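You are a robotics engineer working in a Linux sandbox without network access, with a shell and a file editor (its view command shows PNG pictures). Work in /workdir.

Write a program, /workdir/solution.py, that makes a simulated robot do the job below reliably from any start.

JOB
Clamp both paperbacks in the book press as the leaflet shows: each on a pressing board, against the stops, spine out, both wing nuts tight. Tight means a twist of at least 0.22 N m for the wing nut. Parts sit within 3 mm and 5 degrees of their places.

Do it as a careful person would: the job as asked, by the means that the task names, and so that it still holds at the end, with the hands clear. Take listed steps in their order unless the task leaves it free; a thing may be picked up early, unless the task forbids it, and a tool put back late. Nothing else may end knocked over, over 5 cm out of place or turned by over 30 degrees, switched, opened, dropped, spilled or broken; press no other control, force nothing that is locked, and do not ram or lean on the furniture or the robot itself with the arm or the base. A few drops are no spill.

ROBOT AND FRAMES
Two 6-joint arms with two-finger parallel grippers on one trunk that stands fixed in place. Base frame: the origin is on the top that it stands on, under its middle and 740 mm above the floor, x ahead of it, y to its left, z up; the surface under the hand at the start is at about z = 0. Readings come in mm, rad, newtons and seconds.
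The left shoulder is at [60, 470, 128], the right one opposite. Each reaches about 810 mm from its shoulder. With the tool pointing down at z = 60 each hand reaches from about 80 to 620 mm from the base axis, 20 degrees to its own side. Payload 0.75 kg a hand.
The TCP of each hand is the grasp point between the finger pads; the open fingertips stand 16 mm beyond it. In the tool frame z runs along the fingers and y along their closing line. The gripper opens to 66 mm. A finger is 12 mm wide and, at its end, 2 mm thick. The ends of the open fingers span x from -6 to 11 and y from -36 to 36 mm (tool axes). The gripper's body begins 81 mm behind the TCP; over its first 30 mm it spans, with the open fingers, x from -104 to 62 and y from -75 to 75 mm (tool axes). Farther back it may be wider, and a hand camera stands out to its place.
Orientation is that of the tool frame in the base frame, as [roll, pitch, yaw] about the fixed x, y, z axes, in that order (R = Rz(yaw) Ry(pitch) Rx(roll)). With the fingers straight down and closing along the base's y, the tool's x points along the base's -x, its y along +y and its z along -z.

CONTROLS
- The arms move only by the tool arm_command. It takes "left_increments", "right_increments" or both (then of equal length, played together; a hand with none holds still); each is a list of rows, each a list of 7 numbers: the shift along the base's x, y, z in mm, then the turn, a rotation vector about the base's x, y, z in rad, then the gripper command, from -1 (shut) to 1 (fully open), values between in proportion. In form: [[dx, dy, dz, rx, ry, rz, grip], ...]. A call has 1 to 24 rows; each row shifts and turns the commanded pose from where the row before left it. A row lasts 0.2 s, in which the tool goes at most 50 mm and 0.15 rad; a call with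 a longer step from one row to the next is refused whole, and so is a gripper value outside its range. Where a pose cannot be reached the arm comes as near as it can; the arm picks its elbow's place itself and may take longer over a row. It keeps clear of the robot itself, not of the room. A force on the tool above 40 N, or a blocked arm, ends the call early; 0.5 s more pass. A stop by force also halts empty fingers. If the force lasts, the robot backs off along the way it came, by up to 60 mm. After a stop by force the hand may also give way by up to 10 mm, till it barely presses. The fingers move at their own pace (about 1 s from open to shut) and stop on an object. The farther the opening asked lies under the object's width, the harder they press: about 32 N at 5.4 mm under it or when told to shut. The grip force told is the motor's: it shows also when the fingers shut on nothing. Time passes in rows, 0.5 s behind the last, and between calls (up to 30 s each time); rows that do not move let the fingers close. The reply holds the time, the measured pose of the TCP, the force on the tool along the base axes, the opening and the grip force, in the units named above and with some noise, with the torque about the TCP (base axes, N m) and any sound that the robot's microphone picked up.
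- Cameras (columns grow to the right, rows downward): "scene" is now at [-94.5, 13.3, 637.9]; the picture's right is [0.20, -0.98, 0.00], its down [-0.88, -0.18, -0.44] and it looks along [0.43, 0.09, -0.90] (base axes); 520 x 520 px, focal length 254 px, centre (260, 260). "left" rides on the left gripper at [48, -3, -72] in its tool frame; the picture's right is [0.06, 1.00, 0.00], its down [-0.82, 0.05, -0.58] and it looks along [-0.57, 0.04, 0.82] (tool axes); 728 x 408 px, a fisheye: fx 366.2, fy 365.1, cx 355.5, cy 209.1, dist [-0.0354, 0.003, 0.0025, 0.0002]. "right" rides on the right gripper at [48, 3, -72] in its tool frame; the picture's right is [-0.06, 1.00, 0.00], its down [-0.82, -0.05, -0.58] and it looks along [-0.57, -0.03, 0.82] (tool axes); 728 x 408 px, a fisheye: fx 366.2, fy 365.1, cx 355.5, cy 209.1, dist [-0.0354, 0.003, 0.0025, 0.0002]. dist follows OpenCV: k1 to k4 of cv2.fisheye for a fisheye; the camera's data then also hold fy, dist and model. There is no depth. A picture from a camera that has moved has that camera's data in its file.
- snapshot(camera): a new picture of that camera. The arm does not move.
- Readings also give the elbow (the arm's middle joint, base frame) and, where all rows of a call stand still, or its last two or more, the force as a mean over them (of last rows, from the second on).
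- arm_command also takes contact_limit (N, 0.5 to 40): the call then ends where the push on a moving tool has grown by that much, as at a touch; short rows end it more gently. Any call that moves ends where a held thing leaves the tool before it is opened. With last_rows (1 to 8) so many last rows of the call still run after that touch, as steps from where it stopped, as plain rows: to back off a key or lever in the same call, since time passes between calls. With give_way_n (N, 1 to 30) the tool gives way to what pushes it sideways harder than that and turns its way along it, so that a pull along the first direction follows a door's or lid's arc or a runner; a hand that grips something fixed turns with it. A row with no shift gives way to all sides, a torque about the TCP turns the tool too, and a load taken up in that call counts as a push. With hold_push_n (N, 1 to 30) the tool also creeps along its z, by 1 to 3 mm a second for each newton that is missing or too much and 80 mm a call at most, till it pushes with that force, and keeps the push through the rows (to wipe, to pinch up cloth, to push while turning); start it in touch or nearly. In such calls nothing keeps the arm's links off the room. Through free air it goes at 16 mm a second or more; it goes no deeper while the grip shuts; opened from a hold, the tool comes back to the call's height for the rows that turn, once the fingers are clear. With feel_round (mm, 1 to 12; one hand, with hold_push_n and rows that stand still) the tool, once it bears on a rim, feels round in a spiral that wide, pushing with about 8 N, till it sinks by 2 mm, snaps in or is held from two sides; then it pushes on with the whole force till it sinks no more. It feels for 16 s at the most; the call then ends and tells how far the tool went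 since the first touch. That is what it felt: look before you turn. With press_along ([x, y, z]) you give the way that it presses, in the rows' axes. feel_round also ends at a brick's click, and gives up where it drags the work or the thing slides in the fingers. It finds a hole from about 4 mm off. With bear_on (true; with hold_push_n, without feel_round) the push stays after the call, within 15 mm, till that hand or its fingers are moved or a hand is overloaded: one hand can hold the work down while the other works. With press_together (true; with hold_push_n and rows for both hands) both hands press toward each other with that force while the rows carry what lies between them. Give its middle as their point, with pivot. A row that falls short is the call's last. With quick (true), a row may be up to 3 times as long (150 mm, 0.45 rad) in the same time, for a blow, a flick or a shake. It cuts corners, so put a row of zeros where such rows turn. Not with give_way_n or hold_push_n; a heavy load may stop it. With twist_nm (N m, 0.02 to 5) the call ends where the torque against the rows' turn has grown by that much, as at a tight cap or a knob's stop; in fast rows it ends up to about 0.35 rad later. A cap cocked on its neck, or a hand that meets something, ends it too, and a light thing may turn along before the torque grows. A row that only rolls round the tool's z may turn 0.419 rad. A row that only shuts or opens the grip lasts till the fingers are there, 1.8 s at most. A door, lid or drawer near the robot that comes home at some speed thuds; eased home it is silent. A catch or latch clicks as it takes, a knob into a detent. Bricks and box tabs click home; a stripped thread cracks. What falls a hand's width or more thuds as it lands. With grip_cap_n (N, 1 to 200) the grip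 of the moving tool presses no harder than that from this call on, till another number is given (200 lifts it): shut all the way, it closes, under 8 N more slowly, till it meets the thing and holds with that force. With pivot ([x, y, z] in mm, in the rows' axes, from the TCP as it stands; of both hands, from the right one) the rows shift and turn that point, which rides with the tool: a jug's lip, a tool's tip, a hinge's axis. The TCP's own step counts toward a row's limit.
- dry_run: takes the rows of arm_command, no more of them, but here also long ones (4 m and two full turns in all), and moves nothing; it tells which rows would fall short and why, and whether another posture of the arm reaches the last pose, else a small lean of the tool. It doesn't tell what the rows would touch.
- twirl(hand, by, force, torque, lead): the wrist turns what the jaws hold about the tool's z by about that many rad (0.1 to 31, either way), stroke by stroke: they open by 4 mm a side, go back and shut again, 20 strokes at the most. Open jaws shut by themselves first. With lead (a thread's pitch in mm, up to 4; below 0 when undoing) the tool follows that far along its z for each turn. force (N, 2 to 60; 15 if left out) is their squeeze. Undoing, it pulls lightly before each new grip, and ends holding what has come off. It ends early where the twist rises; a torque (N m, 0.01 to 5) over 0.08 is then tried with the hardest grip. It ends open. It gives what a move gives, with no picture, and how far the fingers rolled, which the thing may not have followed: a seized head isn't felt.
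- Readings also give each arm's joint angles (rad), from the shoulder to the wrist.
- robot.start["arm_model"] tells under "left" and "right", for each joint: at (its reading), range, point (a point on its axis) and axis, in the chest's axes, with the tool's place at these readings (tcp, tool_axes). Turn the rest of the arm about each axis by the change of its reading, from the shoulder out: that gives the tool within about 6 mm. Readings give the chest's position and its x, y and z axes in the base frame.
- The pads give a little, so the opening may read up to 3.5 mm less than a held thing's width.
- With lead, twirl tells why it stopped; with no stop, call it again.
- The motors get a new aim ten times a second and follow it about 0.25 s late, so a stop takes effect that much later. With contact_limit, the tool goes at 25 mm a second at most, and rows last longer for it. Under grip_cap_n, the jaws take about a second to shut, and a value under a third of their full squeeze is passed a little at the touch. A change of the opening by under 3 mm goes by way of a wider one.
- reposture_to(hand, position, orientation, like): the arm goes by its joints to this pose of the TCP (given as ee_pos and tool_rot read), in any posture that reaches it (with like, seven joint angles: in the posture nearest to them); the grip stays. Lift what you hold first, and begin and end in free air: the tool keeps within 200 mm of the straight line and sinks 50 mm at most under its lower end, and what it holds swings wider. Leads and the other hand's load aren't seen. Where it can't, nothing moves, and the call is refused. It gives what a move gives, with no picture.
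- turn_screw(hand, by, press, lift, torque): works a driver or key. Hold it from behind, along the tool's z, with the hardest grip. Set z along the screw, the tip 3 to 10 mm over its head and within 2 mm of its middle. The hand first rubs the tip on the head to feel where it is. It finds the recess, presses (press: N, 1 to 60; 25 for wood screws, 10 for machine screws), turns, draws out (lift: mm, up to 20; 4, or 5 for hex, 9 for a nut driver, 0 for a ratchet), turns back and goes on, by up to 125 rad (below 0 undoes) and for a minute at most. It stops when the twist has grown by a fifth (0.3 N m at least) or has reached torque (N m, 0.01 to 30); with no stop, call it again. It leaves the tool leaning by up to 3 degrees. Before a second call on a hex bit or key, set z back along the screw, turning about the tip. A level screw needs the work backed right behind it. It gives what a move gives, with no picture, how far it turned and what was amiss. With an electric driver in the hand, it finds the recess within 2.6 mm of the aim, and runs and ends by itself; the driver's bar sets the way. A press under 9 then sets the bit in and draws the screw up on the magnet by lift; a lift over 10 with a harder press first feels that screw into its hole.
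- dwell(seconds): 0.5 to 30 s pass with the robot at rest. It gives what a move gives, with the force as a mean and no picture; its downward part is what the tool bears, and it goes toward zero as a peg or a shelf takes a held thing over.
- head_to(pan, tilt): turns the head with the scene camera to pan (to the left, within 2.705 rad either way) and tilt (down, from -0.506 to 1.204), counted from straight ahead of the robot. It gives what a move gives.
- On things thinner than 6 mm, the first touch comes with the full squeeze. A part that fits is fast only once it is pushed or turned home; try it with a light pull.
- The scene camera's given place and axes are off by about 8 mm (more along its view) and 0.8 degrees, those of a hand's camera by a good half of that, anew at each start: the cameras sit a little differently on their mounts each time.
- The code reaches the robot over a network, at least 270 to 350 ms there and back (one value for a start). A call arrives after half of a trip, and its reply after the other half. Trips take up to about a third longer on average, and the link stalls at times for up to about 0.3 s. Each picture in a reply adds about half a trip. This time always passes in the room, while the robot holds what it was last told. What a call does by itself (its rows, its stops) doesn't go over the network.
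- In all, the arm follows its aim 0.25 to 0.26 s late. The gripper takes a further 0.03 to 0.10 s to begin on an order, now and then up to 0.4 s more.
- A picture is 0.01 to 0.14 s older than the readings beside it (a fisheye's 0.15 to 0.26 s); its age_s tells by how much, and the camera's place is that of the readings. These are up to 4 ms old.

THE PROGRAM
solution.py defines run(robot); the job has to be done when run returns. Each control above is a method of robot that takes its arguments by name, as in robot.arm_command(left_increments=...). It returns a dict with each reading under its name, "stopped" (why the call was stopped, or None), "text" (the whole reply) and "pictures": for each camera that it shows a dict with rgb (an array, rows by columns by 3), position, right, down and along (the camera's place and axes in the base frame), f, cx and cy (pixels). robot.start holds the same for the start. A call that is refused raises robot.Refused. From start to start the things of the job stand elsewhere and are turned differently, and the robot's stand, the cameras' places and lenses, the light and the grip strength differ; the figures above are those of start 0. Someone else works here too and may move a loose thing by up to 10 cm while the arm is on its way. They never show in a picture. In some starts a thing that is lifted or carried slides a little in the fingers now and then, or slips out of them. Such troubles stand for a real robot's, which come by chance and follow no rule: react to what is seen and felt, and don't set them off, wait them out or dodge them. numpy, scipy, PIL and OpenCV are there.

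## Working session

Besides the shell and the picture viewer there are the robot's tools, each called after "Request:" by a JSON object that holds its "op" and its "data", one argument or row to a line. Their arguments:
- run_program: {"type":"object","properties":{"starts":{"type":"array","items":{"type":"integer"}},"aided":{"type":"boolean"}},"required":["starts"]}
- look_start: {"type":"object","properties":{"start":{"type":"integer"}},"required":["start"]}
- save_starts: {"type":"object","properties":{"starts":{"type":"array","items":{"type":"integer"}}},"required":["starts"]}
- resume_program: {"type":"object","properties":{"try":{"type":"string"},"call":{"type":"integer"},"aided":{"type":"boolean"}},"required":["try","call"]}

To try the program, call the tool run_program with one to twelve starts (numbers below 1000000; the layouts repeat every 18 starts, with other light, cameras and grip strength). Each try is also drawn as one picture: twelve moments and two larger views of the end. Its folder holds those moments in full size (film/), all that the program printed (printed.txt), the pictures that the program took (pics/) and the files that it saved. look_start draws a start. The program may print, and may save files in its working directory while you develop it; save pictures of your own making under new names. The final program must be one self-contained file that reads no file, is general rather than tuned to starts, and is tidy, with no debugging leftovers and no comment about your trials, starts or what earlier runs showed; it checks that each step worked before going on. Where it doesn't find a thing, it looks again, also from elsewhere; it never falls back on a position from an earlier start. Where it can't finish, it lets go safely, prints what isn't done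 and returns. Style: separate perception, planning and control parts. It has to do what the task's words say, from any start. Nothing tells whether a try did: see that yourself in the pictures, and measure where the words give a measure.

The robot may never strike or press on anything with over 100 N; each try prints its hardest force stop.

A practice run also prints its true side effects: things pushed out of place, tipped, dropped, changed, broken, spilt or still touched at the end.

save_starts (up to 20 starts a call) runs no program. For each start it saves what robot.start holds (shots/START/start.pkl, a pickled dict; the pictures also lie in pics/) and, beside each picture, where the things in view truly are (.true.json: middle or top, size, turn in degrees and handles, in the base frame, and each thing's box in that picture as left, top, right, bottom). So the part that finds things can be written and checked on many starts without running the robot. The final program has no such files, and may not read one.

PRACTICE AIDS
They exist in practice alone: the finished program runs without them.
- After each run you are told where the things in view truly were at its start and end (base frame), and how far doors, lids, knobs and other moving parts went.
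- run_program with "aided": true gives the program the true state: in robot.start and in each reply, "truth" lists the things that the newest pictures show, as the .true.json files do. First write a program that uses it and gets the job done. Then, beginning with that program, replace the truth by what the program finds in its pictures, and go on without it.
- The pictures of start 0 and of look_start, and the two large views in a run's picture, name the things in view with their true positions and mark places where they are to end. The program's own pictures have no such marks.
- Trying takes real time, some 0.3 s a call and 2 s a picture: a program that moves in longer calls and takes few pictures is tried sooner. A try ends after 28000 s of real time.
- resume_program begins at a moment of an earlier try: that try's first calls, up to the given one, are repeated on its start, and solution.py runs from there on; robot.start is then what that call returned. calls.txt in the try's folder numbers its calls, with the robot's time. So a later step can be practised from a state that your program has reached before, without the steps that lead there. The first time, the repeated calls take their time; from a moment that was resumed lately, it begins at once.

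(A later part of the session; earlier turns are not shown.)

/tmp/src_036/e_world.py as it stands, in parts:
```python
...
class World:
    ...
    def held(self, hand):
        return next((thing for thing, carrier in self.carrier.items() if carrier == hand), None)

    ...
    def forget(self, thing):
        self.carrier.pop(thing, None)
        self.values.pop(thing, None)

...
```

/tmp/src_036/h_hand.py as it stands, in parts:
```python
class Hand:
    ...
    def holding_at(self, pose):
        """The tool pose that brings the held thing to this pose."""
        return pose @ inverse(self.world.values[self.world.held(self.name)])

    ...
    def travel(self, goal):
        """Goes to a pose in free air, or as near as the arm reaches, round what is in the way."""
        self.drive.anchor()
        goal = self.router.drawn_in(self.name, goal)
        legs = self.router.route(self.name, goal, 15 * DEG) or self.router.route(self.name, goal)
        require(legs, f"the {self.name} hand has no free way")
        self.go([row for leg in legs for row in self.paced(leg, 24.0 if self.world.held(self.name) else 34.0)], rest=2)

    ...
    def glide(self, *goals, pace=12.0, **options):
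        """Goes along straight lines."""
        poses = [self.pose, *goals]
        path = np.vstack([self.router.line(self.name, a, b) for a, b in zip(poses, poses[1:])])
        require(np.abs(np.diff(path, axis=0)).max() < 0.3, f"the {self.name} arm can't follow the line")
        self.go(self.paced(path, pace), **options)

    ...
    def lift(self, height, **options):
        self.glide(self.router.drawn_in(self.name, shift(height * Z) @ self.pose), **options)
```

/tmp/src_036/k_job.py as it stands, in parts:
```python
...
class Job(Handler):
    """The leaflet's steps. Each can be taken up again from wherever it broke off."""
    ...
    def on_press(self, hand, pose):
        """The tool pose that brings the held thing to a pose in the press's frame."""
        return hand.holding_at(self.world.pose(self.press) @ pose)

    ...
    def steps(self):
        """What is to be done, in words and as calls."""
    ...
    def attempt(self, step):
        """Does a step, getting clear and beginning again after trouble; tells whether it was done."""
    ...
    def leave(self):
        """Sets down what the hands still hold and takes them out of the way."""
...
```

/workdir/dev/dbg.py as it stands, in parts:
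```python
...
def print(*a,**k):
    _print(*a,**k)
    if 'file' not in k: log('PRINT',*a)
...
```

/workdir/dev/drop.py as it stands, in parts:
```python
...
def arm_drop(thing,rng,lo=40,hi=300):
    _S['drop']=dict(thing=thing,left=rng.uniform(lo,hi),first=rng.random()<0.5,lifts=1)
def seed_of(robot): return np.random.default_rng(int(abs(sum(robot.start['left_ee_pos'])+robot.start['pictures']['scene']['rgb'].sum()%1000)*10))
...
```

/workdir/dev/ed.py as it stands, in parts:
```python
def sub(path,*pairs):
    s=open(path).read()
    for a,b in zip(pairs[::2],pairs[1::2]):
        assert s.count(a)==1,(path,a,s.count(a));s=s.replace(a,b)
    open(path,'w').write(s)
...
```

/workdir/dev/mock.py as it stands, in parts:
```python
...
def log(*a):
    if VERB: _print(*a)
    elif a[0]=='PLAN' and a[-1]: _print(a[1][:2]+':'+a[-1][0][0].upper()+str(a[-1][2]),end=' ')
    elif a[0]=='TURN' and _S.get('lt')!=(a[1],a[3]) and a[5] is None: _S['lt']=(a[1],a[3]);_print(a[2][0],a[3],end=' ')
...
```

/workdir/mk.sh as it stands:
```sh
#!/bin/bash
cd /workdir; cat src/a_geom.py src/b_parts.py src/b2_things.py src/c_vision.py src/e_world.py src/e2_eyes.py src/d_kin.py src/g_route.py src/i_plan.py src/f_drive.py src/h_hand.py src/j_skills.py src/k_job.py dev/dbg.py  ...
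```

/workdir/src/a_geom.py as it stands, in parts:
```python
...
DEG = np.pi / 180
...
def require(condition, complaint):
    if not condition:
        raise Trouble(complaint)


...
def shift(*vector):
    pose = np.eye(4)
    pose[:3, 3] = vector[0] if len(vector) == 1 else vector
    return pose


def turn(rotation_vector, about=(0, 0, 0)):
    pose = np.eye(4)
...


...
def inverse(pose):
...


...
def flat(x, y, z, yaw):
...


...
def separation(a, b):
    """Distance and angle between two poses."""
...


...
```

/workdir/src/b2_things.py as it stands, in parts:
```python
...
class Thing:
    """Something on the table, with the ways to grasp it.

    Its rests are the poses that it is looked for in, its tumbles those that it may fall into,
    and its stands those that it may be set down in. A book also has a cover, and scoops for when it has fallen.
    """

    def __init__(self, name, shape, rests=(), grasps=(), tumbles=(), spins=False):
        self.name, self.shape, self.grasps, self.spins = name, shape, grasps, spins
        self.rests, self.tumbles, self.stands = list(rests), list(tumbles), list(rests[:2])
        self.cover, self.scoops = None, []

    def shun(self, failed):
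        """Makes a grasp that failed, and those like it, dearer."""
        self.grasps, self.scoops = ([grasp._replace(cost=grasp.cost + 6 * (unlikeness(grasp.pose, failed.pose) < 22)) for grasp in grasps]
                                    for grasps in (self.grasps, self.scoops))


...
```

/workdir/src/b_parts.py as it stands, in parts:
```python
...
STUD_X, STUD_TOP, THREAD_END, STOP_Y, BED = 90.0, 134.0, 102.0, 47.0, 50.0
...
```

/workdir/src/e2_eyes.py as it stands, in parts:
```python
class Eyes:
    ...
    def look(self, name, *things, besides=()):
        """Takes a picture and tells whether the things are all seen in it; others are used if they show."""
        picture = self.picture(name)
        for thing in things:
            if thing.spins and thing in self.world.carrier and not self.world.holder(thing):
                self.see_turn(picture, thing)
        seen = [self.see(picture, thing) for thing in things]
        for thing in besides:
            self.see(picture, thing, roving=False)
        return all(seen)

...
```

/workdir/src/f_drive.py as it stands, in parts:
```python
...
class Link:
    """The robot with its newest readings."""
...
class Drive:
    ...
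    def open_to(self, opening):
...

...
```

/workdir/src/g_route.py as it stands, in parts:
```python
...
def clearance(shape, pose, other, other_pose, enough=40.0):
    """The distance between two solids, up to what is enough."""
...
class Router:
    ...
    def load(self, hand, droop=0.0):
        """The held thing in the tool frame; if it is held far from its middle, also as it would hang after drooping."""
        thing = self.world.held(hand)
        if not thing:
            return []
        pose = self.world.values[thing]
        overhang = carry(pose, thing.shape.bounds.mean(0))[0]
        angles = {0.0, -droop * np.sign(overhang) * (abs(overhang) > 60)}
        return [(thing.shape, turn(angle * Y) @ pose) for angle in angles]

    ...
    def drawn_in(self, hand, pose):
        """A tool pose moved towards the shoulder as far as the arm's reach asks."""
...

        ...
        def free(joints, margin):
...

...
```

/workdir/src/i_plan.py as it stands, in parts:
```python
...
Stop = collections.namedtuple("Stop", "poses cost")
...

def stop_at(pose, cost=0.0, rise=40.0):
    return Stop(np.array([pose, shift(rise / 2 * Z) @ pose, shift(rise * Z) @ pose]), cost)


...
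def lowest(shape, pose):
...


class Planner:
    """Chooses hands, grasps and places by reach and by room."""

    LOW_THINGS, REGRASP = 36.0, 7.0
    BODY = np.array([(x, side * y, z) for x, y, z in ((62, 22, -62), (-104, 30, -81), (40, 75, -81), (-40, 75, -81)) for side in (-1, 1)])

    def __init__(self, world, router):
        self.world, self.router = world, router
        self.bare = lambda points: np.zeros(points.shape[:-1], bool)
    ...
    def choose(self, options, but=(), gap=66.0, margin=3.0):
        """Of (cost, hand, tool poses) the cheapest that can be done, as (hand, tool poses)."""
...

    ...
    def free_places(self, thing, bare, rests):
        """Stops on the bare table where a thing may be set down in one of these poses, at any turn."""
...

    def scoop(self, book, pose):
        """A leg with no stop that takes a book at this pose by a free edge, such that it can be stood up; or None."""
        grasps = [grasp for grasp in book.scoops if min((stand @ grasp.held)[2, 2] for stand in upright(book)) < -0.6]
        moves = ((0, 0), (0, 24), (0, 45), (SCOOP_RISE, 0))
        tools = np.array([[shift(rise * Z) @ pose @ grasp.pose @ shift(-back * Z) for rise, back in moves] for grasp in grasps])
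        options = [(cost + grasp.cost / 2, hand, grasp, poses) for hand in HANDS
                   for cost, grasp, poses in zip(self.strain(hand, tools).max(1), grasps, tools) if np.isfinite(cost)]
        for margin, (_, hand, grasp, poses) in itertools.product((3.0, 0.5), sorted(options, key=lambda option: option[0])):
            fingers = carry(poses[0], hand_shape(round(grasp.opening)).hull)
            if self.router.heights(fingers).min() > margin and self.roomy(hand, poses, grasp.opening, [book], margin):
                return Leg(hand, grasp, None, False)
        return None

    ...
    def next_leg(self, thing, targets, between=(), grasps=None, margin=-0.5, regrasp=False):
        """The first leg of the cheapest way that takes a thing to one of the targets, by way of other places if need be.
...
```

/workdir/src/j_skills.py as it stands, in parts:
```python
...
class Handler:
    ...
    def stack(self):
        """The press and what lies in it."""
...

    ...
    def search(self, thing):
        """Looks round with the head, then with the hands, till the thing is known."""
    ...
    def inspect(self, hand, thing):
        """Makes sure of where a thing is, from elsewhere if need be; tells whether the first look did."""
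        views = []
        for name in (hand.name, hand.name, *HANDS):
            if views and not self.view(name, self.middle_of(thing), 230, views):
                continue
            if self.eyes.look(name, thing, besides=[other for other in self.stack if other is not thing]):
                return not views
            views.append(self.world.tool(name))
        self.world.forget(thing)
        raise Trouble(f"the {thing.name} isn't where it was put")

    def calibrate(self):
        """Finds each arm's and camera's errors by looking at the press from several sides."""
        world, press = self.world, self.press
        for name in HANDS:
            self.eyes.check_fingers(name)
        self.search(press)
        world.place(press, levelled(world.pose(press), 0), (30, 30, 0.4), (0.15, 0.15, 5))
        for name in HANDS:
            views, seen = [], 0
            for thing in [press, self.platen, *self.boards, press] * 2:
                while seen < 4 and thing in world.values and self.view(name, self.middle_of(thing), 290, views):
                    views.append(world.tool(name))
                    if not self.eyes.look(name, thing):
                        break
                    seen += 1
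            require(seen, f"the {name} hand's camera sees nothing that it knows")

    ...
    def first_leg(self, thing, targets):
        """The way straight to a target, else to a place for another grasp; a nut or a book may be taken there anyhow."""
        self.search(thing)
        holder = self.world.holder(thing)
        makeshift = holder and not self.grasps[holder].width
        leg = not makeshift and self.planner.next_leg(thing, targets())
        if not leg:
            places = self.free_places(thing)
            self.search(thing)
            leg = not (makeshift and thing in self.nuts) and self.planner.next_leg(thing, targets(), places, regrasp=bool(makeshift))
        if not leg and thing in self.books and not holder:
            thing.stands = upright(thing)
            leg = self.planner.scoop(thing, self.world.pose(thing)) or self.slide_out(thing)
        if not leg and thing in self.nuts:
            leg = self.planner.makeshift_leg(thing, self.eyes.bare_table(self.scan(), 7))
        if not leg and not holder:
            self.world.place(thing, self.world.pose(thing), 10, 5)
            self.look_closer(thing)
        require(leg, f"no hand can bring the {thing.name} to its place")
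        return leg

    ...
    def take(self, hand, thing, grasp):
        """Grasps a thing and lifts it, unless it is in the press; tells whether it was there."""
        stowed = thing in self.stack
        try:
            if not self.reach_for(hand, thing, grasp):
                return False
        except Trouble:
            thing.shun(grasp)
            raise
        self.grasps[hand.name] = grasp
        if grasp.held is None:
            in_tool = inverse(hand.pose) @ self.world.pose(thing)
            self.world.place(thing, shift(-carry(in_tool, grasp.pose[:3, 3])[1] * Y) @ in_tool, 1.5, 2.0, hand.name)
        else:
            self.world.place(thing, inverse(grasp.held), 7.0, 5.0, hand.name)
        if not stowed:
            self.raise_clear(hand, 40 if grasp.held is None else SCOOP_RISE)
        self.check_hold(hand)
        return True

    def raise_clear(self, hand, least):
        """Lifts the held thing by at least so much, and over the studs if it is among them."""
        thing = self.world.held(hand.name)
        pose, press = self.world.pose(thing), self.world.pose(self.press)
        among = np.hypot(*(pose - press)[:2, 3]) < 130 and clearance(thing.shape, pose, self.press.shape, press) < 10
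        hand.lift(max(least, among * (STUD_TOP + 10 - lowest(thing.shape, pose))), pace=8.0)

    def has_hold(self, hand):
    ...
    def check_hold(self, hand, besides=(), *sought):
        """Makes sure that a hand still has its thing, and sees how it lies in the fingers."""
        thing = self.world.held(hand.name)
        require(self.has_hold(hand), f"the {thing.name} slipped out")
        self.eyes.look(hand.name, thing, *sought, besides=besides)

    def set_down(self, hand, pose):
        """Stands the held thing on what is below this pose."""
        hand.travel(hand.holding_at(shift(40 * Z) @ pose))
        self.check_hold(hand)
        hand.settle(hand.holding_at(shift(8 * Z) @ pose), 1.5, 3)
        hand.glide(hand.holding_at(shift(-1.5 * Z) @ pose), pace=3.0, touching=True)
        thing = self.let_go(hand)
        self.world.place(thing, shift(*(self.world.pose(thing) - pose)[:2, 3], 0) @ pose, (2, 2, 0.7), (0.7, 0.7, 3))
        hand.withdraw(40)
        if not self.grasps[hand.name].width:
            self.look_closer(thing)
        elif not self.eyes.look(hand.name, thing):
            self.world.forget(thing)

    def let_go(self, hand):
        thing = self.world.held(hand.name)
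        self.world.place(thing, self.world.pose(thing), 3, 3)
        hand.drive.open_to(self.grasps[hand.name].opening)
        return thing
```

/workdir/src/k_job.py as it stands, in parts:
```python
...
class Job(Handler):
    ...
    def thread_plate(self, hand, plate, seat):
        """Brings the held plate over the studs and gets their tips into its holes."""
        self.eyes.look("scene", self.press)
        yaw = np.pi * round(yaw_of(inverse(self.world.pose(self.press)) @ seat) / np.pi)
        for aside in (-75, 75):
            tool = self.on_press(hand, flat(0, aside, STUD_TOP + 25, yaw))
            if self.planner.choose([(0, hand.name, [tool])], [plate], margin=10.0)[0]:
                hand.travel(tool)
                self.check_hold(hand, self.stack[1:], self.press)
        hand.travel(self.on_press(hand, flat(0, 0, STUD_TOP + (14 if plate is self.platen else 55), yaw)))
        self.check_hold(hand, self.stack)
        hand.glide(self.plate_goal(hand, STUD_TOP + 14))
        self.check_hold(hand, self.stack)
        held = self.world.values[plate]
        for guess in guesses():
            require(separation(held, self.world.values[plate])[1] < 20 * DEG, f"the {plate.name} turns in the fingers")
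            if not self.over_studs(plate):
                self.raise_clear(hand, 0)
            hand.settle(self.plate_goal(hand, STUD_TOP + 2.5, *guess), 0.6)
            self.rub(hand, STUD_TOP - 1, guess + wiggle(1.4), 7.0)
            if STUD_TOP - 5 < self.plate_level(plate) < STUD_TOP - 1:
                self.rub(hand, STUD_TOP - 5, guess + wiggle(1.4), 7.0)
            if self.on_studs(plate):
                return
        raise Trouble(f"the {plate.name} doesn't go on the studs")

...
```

View /workdir/runs/034_start96/film.png

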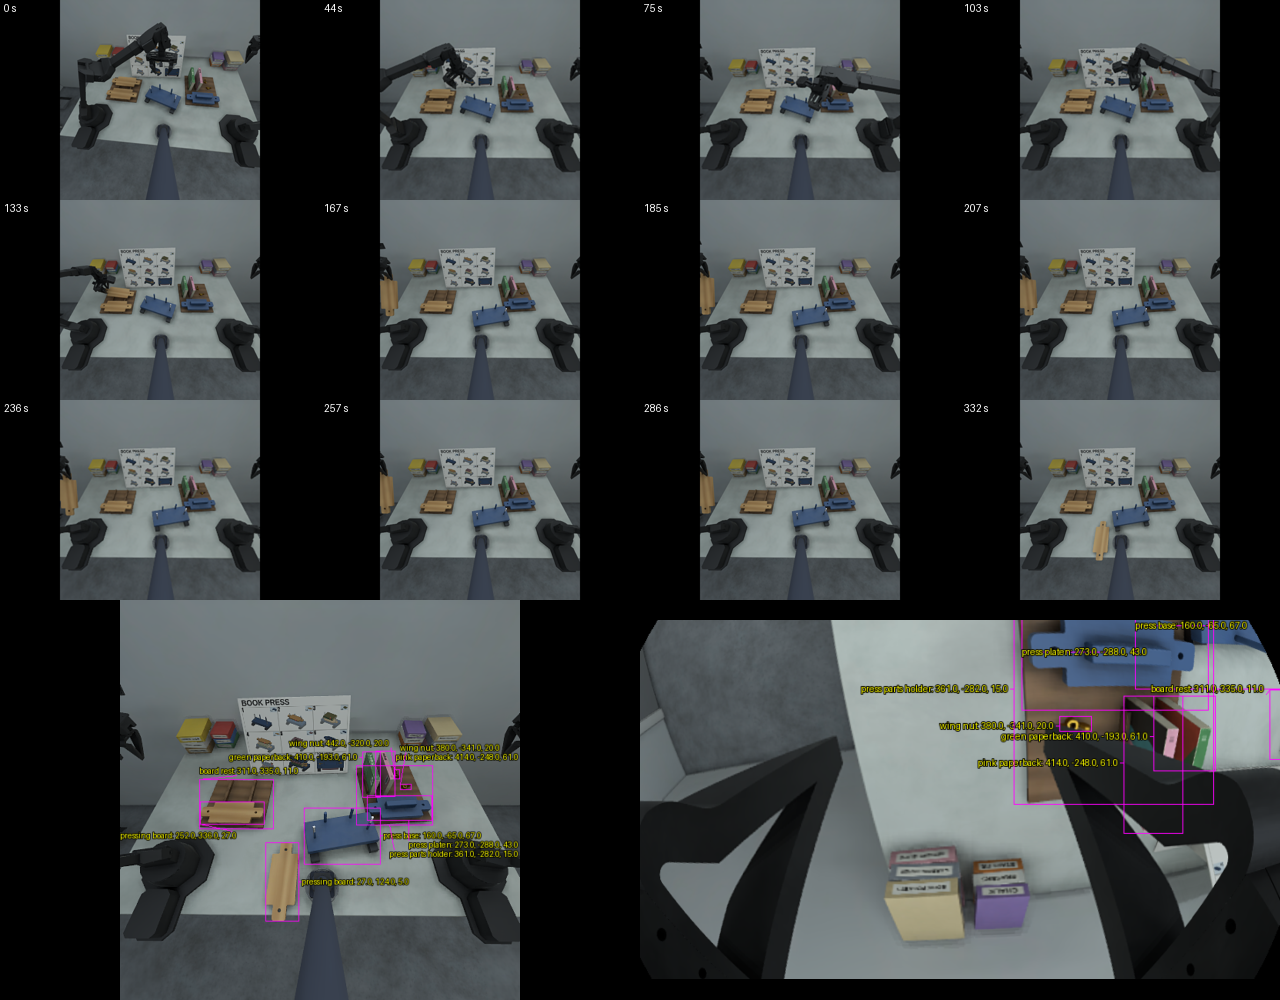

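```bash
cd /workdir && python - <<'E'
import sys;sys.path.insert(0,'dev')
from ed import *
sub('src/b2_things.py','''    and its stands those that it may be set down in. A book also has a cover, and scoops for when it has fallen.
''','''    and its stands those that it may be set down in. A book also has a cover, and scoops for when it has fallen.
    A board dangles if it has swung down in the fingers, nobody knows how far.
''','''self.cover, self.scoops = None, []''','''self.cover, self.scoops, self.dangles = None, [], False''')
sub('src/g_route.py','''        angles = {0.0, -droop * np.sign(overhang) * (abs(overhang) > 60)}
        return [(thing.shape, turn(angle * Y) @ pose) for angle in angles]''','''        angles = np.arange(4) * 30 * DEG if thing.dangles else {0.0, droop * (abs(overhang) > 60)}
        return [(thing.shape, turn(-angle * np.sign(overhang) * Y) @ pose) for angle in angles]''')
sub('src/i_plan.py','''

def stop_at(''','''
# A board: its length from the fingers on, and the height at which it is carried, so that it may swing
BOARD_REACH, BOARD_FLIGHT = 205.0, 310.0


def stop_at(''','''class Planner:''','''def swung(pose, held, angle):
    """A level board's pose when the hand that has it at this pose has gone up round its far end by an angle."""
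    onward = -np.sign(inverse(held)[0, 3]) * X
    return shift(BOARD_REACH * np.sin(angle) * Z) @ pose @ shift(BOARD_REACH * (1 - np.cos(angle)) * onward)


class Planner:''','''    def scoop(self''','''    def laying_leg(self, board, places, press):
        """A leg that lays a dangling board down at one of these places, with its far end well away from the press."""
        stops = []
        for place in places:
            poses = np.array([swung(place.poses[0], self.world.values[board], angle * DEG) for angle in (0, 45, 90)])
            nearness = max(260 - np.hypot(*(poses[-1] - press)[:2, 3]), 0)
            stops.append(Stop(poses, place.cost + nearness / 4 + np.hypot(*poses[0, :2, 3] - (150, 0)) / 40))
        leg = self.next_leg(board, stops, margin=12.0)
        return leg and leg._replace(final=False)

    def scoop(self''')
sub('src/j_skills.py','''        if not leg:
            places = self.free_places(thing)
            self.search(thing)
            leg = not (makeshift and thing in self.nuts) and self.planner.next_leg(thing, targets(), places, regrasp=bool(makeshift))
''','''        if not leg and (not makeshift or thing in self.books):
            places = self.free_places(thing)
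            self.search(thing)
            leg = self.planner.next_leg(thing, targets(), places, regrasp=bool(makeshift))
        if not leg and thing in self.boards and holder:
            self.let_dangle(self.hands[holder])
            leg = self.planner.laying_leg(thing, self.free_places(thing), self.world.pose(self.press))
''','''"""The way straight to a target, else to a place for another grasp; a nut or a book may be taken there anyhow."""''','''"""The way straight to a target, else to a place for another grasp; a thing may be taken there anyhow."""''',
'''    def raise_clear(self, hand, least):
        """Lifts the held thing by at least so much, and over the studs if it is among them."""
        thing = self.world.held(hand.name)
        pose, press = self.world.pose(thing), self.world.pose(self.press)
        among = np.hypot(*(pose - press)[:2, 3]) < 130 and clearance(thing.shape, pose, self.press.shape, press) < 10
        hand.lift(max(least, among * (STUD_TOP + 10 - lowest(thing.shape, pose))), pace=8.0)
''','''    def among_studs(self, thing):
        pose, press = self.world.pose(thing), self.world.pose(self.press)
        return np.hypot(*(pose - press)[:2, 3]) < 180 and clearance(thing.shape, pose, self.press.shape, press) < 10

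    def raise_clear(self, hand, least):
        """Lifts the held thing by at least so much, and over the studs if it is among them."""
        thing = self.world.held(hand.name)
        over_studs = STUD_TOP + 10 - lowest(thing.shape, self.world.pose(thing))
        hand.lift(max(least, self.among_studs(thing) * over_studs), pace=8.0)

    def let_dangle(self, hand):
        """Gives up knowing how far the held board has swung down, and lifts it till it hangs free."""
        board, grasp = self.world.held(hand.name), self.grasps[hand.name]
        self.grasps[hand.name], board.dangles = grasp._replace(width=0), True
        self.world.place(board, inverse(grasp.pose), 5, 5, hand.name)
        hand.lift(max(STUD_TOP + 20 + BOARD_REACH - hand.pose[2, 3], 0), pace=8.0)
''','''        self.eyes.look(hand.name, thing, *sought, besides=besides)

    def set_down(self, hand, pose):
        """Stands the held thing on what is below this pose."""
        hand.travel(hand.holding_at(shift(40 * Z) @ pose))
        self.check_hold(hand)
''','''        if thing.dangles:
            return
        before = self.world.values[thing]
        seen = self.eyes.look(hand.name, thing, *sought, besides=besides)
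        if thing in self.boards:
            if not seen[0] and not self.among_studs(thing):
                self.let_dangle(hand)
            require(not thing.dangles and separation(before, self.world.values[thing])[1] < 20 * DEG, "the board swings in the fingers")

    def set_down(self, hand, pose):
        """Stands the held thing on what is below this pose; a dangling board goes down round its far end."""
        thing = self.world.held(hand.name)
        if thing.dangles:
            arc = [hand.holding_at(swung(shift(8 * Z) @ pose, self.world.values[thing], angle * DEG)) for angle in range(90, -1, -10)]
            hand.travel(shift(25 * Z) @ arc[0])
            hand.glide(*arc, pace=8.0, touching=True)
        else:
            hand.travel(hand.holding_at(shift(40 * Z) @ pose))
        self.check_hold(hand)
''','''        thing = self.let_go(hand)
        self.world.place(thing, shift(*(self''','''        self.let_go(hand)
        self.world.place(thing, shift(*(self''','''        elif not self.eyes.look(hand.name, thing):
            self.world.forget(thing)

    def let_go(self, hand):
        thing = self.world.held(hand.name)
        self.world.place(thing, self.world.pose(thing), 3, 3)
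        hand.drive.open_to(self.grasps[hand.name].opening)
        return thing
''','''        elif not all(self.eyes.look(hand.name, thing)):
            self.world.forget(thing)

    def let_go(self, hand):
        thing = self.world.held(hand.name)
        self.world.place(thing, self.world.pose(thing), 3, 3)
        thing.dangles = False
        hand.drive.open_to(self.grasps[hand.name].opening)
''','''            if self.eyes.look(name, thing, besides=[other for other in self.stack if other is not thing]):''','''            if all(self.eyes.look(name, thing, besides=[other for other in self.stack if other is not thing])):''',
'''if not self.eyes.look(name, thing):''','''if not all(self.eyes.look(name, thing)):''',
'''        self.grasps[hand.name] = grasp
''','''        self.grasps[hand.name], thing.dangles = grasp, False
''')
sub('src/j_skills.py','''        thing.dangles = False
        hand.drive.open_to(self.grasps''','''        hand.drive.open_to(self.grasps''')
sub('src/e2_eyes.py','''tells whether the things are all seen in it;''','''tells which of the things are seen in it;''','''        return all(seen)''','''        return seen''')
sub('src/k_job.py','''        for aside in (-75, 75):
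            tool = self.on_press(hand, flat(0, aside, STUD_TOP + 25, yaw))
            if self.planner.choose([(0, hand.name, [tool])], [plate], margin=10.0)[0]:
                hand.travel(tool)
                self.check_hold(hand, self.stack[1:], self.press)
''','''        if plate in self.boards:
            hand.lift(max(BOARD_FLIGHT - 70 - hand.pose[2, 3], 0))
            hand.travel(self.on_press(hand, flat(0, -75, BOARD_FLIGHT, yaw)))
            self.check_hold(hand, self.stack)
        for aside in (-75, 75):
            tool = self.on_press(hand, flat(0, aside, STUD_TOP + 25, yaw))
            if self.planner.choose([(0, hand.name, [tool])], [plate], margin=10.0)[0]:
                hand.travel(tool)
                self.check_hold(hand, self.stack[1:], self.press)
''')
E
grep -n "eyes.look\|let_go" src/*.py | cut -c1-170; cat dev/mock.py | head -120; cat mock.sh
```

```text
src/j_skills.py:136:            if all(self.eyes.look(name, thing, besides=[other for other in self.stack if other is not thing])):
src/j_skills.py:154:                    if not all(self.eyes.look(name, thing)):
src/j_skills.py:312:        seen = self.eyes.look(hand.name, thing, *sought, besides=besides)
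src/j_skills.py:330:        self.let_go(hand)
src/j_skills.py:335:        elif not all(self.eyes.look(hand.name, thing)):
src/j_skills.py:338:    def let_go(self, hand):
src/k_job.py:55:        self.eyes.look("scene", self.press)
src/k_job.py:116:        self.let_go(hand)
src/k_job.py:140:        self.eyes.look("scene", self.press, besides=[book])
src/k_job.py:251:        self.let_go(hand)
src/k_job.py:398:                self.let_go(hand)
import sys;args=sys.argv[1:];__name__='x'
exec(open('/workdir/dev/plan_test.py').read())
VERB=args and args[0]=='-v'
def log(*a):
    if VERB: _print(*a)
    elif a[0]=='PLAN' and a[-1]: _print(a[1][:2]+':'+a[-1][0][0].upper()+str(a[-1][2]),end=' ')
    elif a[0]=='TURN' and _S.get('lt')!=(a[1],a[3]) and a[5] is None: _S['lt']=(a[1],a[3]);_print(a[2][0],a[3],end=' ')
if VERB: args=args[1:]
class Mock:
    Refused=Exception
    def __init__(s,k):
        s.start=pickle.load(open(f'/workdir/shots/{k}/start.pkl','rb'));s.r={a:b for a,b in s.start.items() if a!='pictures'};s.k=k;s.rows=0;s.calls=0
        s.arm={h:Kinematics(s.r['arm_model'][h],s.r['chest position']) for h in HANDS}
        s.T={h:s.arm[h].tool(np.array(s.r[h+'_joint angles'])[s.arm[h].used]*s.arm[h].signs) for h in HANDS}
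    def arm_command(s,**k):
        s.calls+=1
        for h in HANDS:
            rows=k.get(h+'_increments',[]);assert len(rows)<=24
            for r in rows:
                s.rows+=1;assert np.linalg.norm(r[:3])<=50 and np.linalg.norm(r[3:6])<=.419,r
                T=turn(r[3:6])@s.T[h];T[:3,3]=s.T[h][:3,3]+r[:3];s.T[h]=T
                q,sp=s.arm[h].solve(T)
                if (sp<0 or s.arm[h].room(q)<0) and not hasattr(s,'said'): s.said=1;print('  OUT OF REACH',h,sp,q,[f.name for f in traceback.extract_stack()][-9:])
                s.r[h+'_joint angles']=list(np.insert(q*s.arm[h].signs,2,0));g=33*(r[6]+1)
                if g<1:
                    j=_S['job'];w=j.world;th=w.held(h)
                    g=j.grasps[h].width if th else min([(np.dot((1,60),separation(w.pose(t)@x.pose,T)),x.width) for t in w.things for x in t.grasps])[1]
                s.r[h+'_finger_gap']=g
            if rows:
                j=_S['job'];tz=0;T=s.T[h]
                for n in j.nuts:
                    if n in j.stack and separation(j.world.pose(n),T)[0]<38 and j.nut_level(n)<121.9 and rows[0][3:6]@T[:3,2]>0: tz=.5
                s.r[h+'_torque']=list(-tz*T[:3,2])
        return dict(s.r)
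    def reposture_to(s,**k): return dict(s.r)
    def head_to(s,**k): return dict(s.r)
    def dwell(s,**k): return dict(s.r)
    def snapshot(s,camera): s.calls+=1;return dict(stopped=None,pictures=s.start['pictures'])
Drive.BAND=Drive.BAND*1e-6
class FP:
    def __init__(s,n): s.name=n;s.given_pose=np.eye(4)
Eyes.picture=lambda s,n,**k:(s.link.call('snapshot',camera=n),FP(n))[1];Eyes.see=lambda s,p,t,**k:True;Eyes.check_fingers=lambda s,h:True;Eyes.see_turn=lambda *a:None
def _f(s,p,things,floors=None,askew=1):
    j=_S['job'];E=everything(j)
    for t in things:
        if t not in s.world.values: s.world.place(t,_S['w0'].values[_S['E0'][E.index(t)]],1,1);s.doubtful[t]=p.name=='scene' and t in j.nuts
Eyes.find=_f
def find_leaflet(p,c): return _S['w0'].values[_S['E0'][1]]
def save(*a):pass
if os.path.exists('/workdir/dev/mock_extra.py'): exec(open('/workdir/dev/mock_extra.py').read())
for k in map(int,args):
    j0,bare=make(k);_S['w0']=j0.world;_S['E0']=everything(j0);Eyes.bare_table=lambda s,p,m,b=():bare;clutter_shape=lambda *a:j0.clutter.shape
    m=Mock(k);t=time.time();run(m);print('start',k,'calls',m.calls,'rows',m.rows,'%.0fs'%(time.time()-t),flush=True)
#!/bin/bash
export OMP_NUM_THREADS=1 OPENBLAS_NUM_THREADS=1
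(python /workdir/dev/mock.py 0 1 2 3 4 5 6 7 8 > /tmp/a.txt 2>&1 & python /workdir/dev/mock.py 9 10 11 12 13 14 15 16 17 > /tmp/b.txt 2>&1; wait); cat /tmp/a.txt /tmp/b.txt
```

```bash
cd /workdir && python - <<'E'
import sys;sys.path.insert(0,'dev')
from ed import *
sub('src/k_job.py','''        if plate in self.boards:
            hand.lift(max(BOARD_FLIGHT - 70 - hand.pose[2, 3], 0))
            hand.travel(self.on_press(hand, flat(0, -75, BOARD_FLIGHT, yaw)))
            self.check_hold(hand, self.stack)
''','''        tools = [self.router.drawn_in(hand.name, self.on_press(hand, flat(0, 0, BOARD_FLIGHT - less, yaw))) for less in (0, 40, 80)]
        _, overhead = self.planner.choose([(10 * rank, hand.name, [tool]) for rank, tool in enumerate(tools)], [plate])
        if plate in self.boards and overhead:
            hand.lift(max(overhead[0][2, 3] - 70 - hand.pose[2, 3], 0))
            hand.travel(overhead[0])
            self.check_hold(hand, self.stack)
''')
E
cat dev/mock_extra.py; cat > /tmp/x.py <<'E'
_call3=Link.call
def _sw(self,control,**k):
    a=_S.get('swing')
    if a and control=='arm_command' and _S.get('intravel'):
        key=[x for x in k if x.endswith('_increments')][0];h=key.split('_')[0];w=_S['job'].world
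        if w.held(h) in _S['job'].boards and len(k[key])>6:
            rows=k[key];i=int(a['at']*len(rows));_S['swing']=None
            if i: _call3(self,control,**{key:rows[:i]})
            _call3(self,control,**{key:[[0]*6+[-1]]*a['n']},grip_cap_n=a['cap']);log('SWUNG',a,w.tool(h)[:3,3])
            return _call3(self,control,**{key:rows[i:]},grip_cap_n=200)
    return _call3(self,control,**k)
Link.call=_sw
def run(robot):
    _S['step']=-1;_S['n']=0;_S['record']=False;rng=seed_of(robot)
    try:
        j=Job(robot);steps=j.steps()
        j.attempt(steps[0][1])
        _S['swing']=dict(at=rng.uniform(0.1,0.9),n=int(rng.integers(3,9)),cap=float(rng.uniform(3,6)))
        ok=j.attempt(steps[1][1]);print('board',ok)
        if ok:
            arm_drop(j.books[0],rng,40,380);print('book',j.attempt(steps[2][1]),_S['drop'] is None)
        j.leave()
    except Exception: print(traceback.format_exc()[-1200:])
E
./mk.sh; export OMP_NUM_THREADS=1 OPENBLAS_NUM_THREADS=1; (timeout 500 python dev/mock.py 5 8 16 > /tmp/a.txt 2>&1 & timeout 500 python dev/mock.py 6 17 2 > /tmp/b.txt 2>&1; wait); cat /tmp/a.txt /tmp/b.txt | cut -c1-300 | tail -40
```

```text
_route=Router.route
def _r(s,hand,goal,droop=0):
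    r=_route(s,hand,goal,droop)
    if r is None and droop: _print("(nodroop)",end=" ")
    elif r is None:
        d=s.world.drives[hand];end=s.world.joints_for(hand,goal)[0];print(' start',d.joints/DEG,'end',end/DEG,goal[:3,3])
        obs=s.obstacles(beside=hand);names=[t.name for t in s.world.things if not s.world.holder(t)]+['hand','fore','mast']
        for h in(0,260,380):
            up,down=np.vstack(s.way_out(hand,s.world.tool(hand),h,130)),np.vstack(s.way_out(hand,goal,h,130))[::-1];path=np.vstack([up,np.linspace(up[-1],down[0],30),down]);o=''
            for q in path[::4]:
                L=s.limbs(hand,q,d.gap,s.load(hand));c=[(clearance(*l,*ob),i,n) for i,l in enumerate(L) for ob,n in zip(obs,names)]+[(lowest(*l)-25,i,'floor') for i,l in enumerate(L)]
                c=min(c);o+=' %d:%d%s'%(c[0],c[1],c[2][:3]) if c[0]<26 else ' .'
            print('  ',h,'jump %.2f %.2f'%(np.abs(np.diff(up,axis=0)).max(),np.abs(np.diff(down,axis=0)).max()),o)
    return r
Router.route=_r
Broken off by AttributeError("'FP' object has no attribute 'focal'").
Not done: find the press, put in the first board, put in the green paperback, put in the second board, put in the pink paperback, put on the platen, screw on the first wing nut, screw on the second wing nut, tighten the wing nuts.
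start 5 calls 3 rows 32 1s
Broken off by AttributeError("'FP' object has no attribute 'focal'").
Not done: find the press, put in the first board, put in the green paperback, put in the second board, put in the pink paperback, put on the platen, screw on the first wing nut, screw on the second wing nut, tighten the wing nuts.
start 8 calls 3 rows 33 1s
Broken off by AttributeError("'FP' object has no attribute 'focal'").
Not done: find the press, put in the first board, put in the green paperback, put in the second board, put in the pink paperback, put on the platen, screw on the first wing nut, screw on the second wing nut, tighten the wing nuts.
start 16 calls 3 rows 34 1s
Broken off by AttributeError("'FP' object has no attribute 'focal'").
Not done: find the press, put in the first board, put in the green paperback, put in the second board, put in the pink paperback, put on the platen, screw on the first wing nut, screw on the second wing nut, tighten the wing nuts.
start 6 calls 3 rows 19 1s
Broken off by AttributeError("'FP' object has no attribute 'focal'").
Not done: find the press, put in the first board, put in the green paperback, put in the second board, put in the pink paperback, put on the platen, screw on the first wing nut, screw on the second wing nut, tighten the wing nuts.
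start 17 calls 3 rows 35 1s
Broken off by AttributeError("'FP' object has no attribute 'focal'").
Not done: find the press, put in the first board, put in the green paperback, put in the second board, put in the pink paperback, put on the platen, screw on the first wing nut, screw on the second wing nut, tighten the wing nuts.
start 2 calls 3 rows 33 1s
```

```bash
cd /workdir && echo "blobs=lambda *a:[]" >> dev/mock_extra.py; export OMP_NUM_THREADS=1 OPENBLAS_NUM_THREADS=1; (timeout 500 python dev/mock.py 5 8 16 > /tmp/a.txt 2>&1 & timeout 500 python dev/mock.py 6 17 2 > /tmp/b.txt 2>&1; wait); cat /tmp/a.txt /tmp/b.txt | cut -c1-300 | tail -40
```

```text
pr:L[0] gr:R[3] gr:L[10] pr:L[0] pi:R[3] pi:L[10] pl:R[0] wi:R[4] l lean 4 wi:R[27] l lean 16 Both paperbacks are clamped.
start 5 calls 558 rows 3773 65s
pr:L[0] gr:R[4] gr:L[3] pr:L[0] pi:R[3] pi:L[10] pl:R[3] pl:L[3] wi:R[6] l lean 8 wi:R[81] l lean 0 Both paperbacks are clamped.
start 8 calls 568 rows 3779 61s
pr:L[0] gr:R[8] pr:L[0] pi:R[6] pl:R[3] pl:L[3] wi:R[3] l lean 0 wi:R[1] wi:L[0] l lean 0 Both paperbacks are clamped.
start 16 calls 564 rows 3692 64s
pr:L[0] gr:R[2] gr:L[10] pr:L[0] pi:R[2] pi:L[10] pl:R[2] wi:R[1] r lean 0 wi:R[3] l lean 0 Both paperbacks are clamped.
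start 6 calls 550 rows 3807 71s
pr:L[0] gr:R[3] pr:L[0] pi:R[3] pl:R[3] pl:L[5] wi:R[5] l lean 0 wi:R[3] l lean 20 Both paperbacks are clamped.
start 17 calls 553 rows 3899 60s
pr:L[0] gr:R[3] pr:L[0] pi:R[3] pl:L[7] wi:R[3] l lean 0 wi:R[0] wi:L[0] l lean 0 Both paperbacks are clamped.
start 2 calls 512 rows 3449 58s
```

```bash
cd /workdir && ./mk.sh dev/drop.py /tmp/x.py && cp /tmp/x.py dev/hack_swing_drop.py && cp -r src /tmp/src_044
```

```text
(no output)
```

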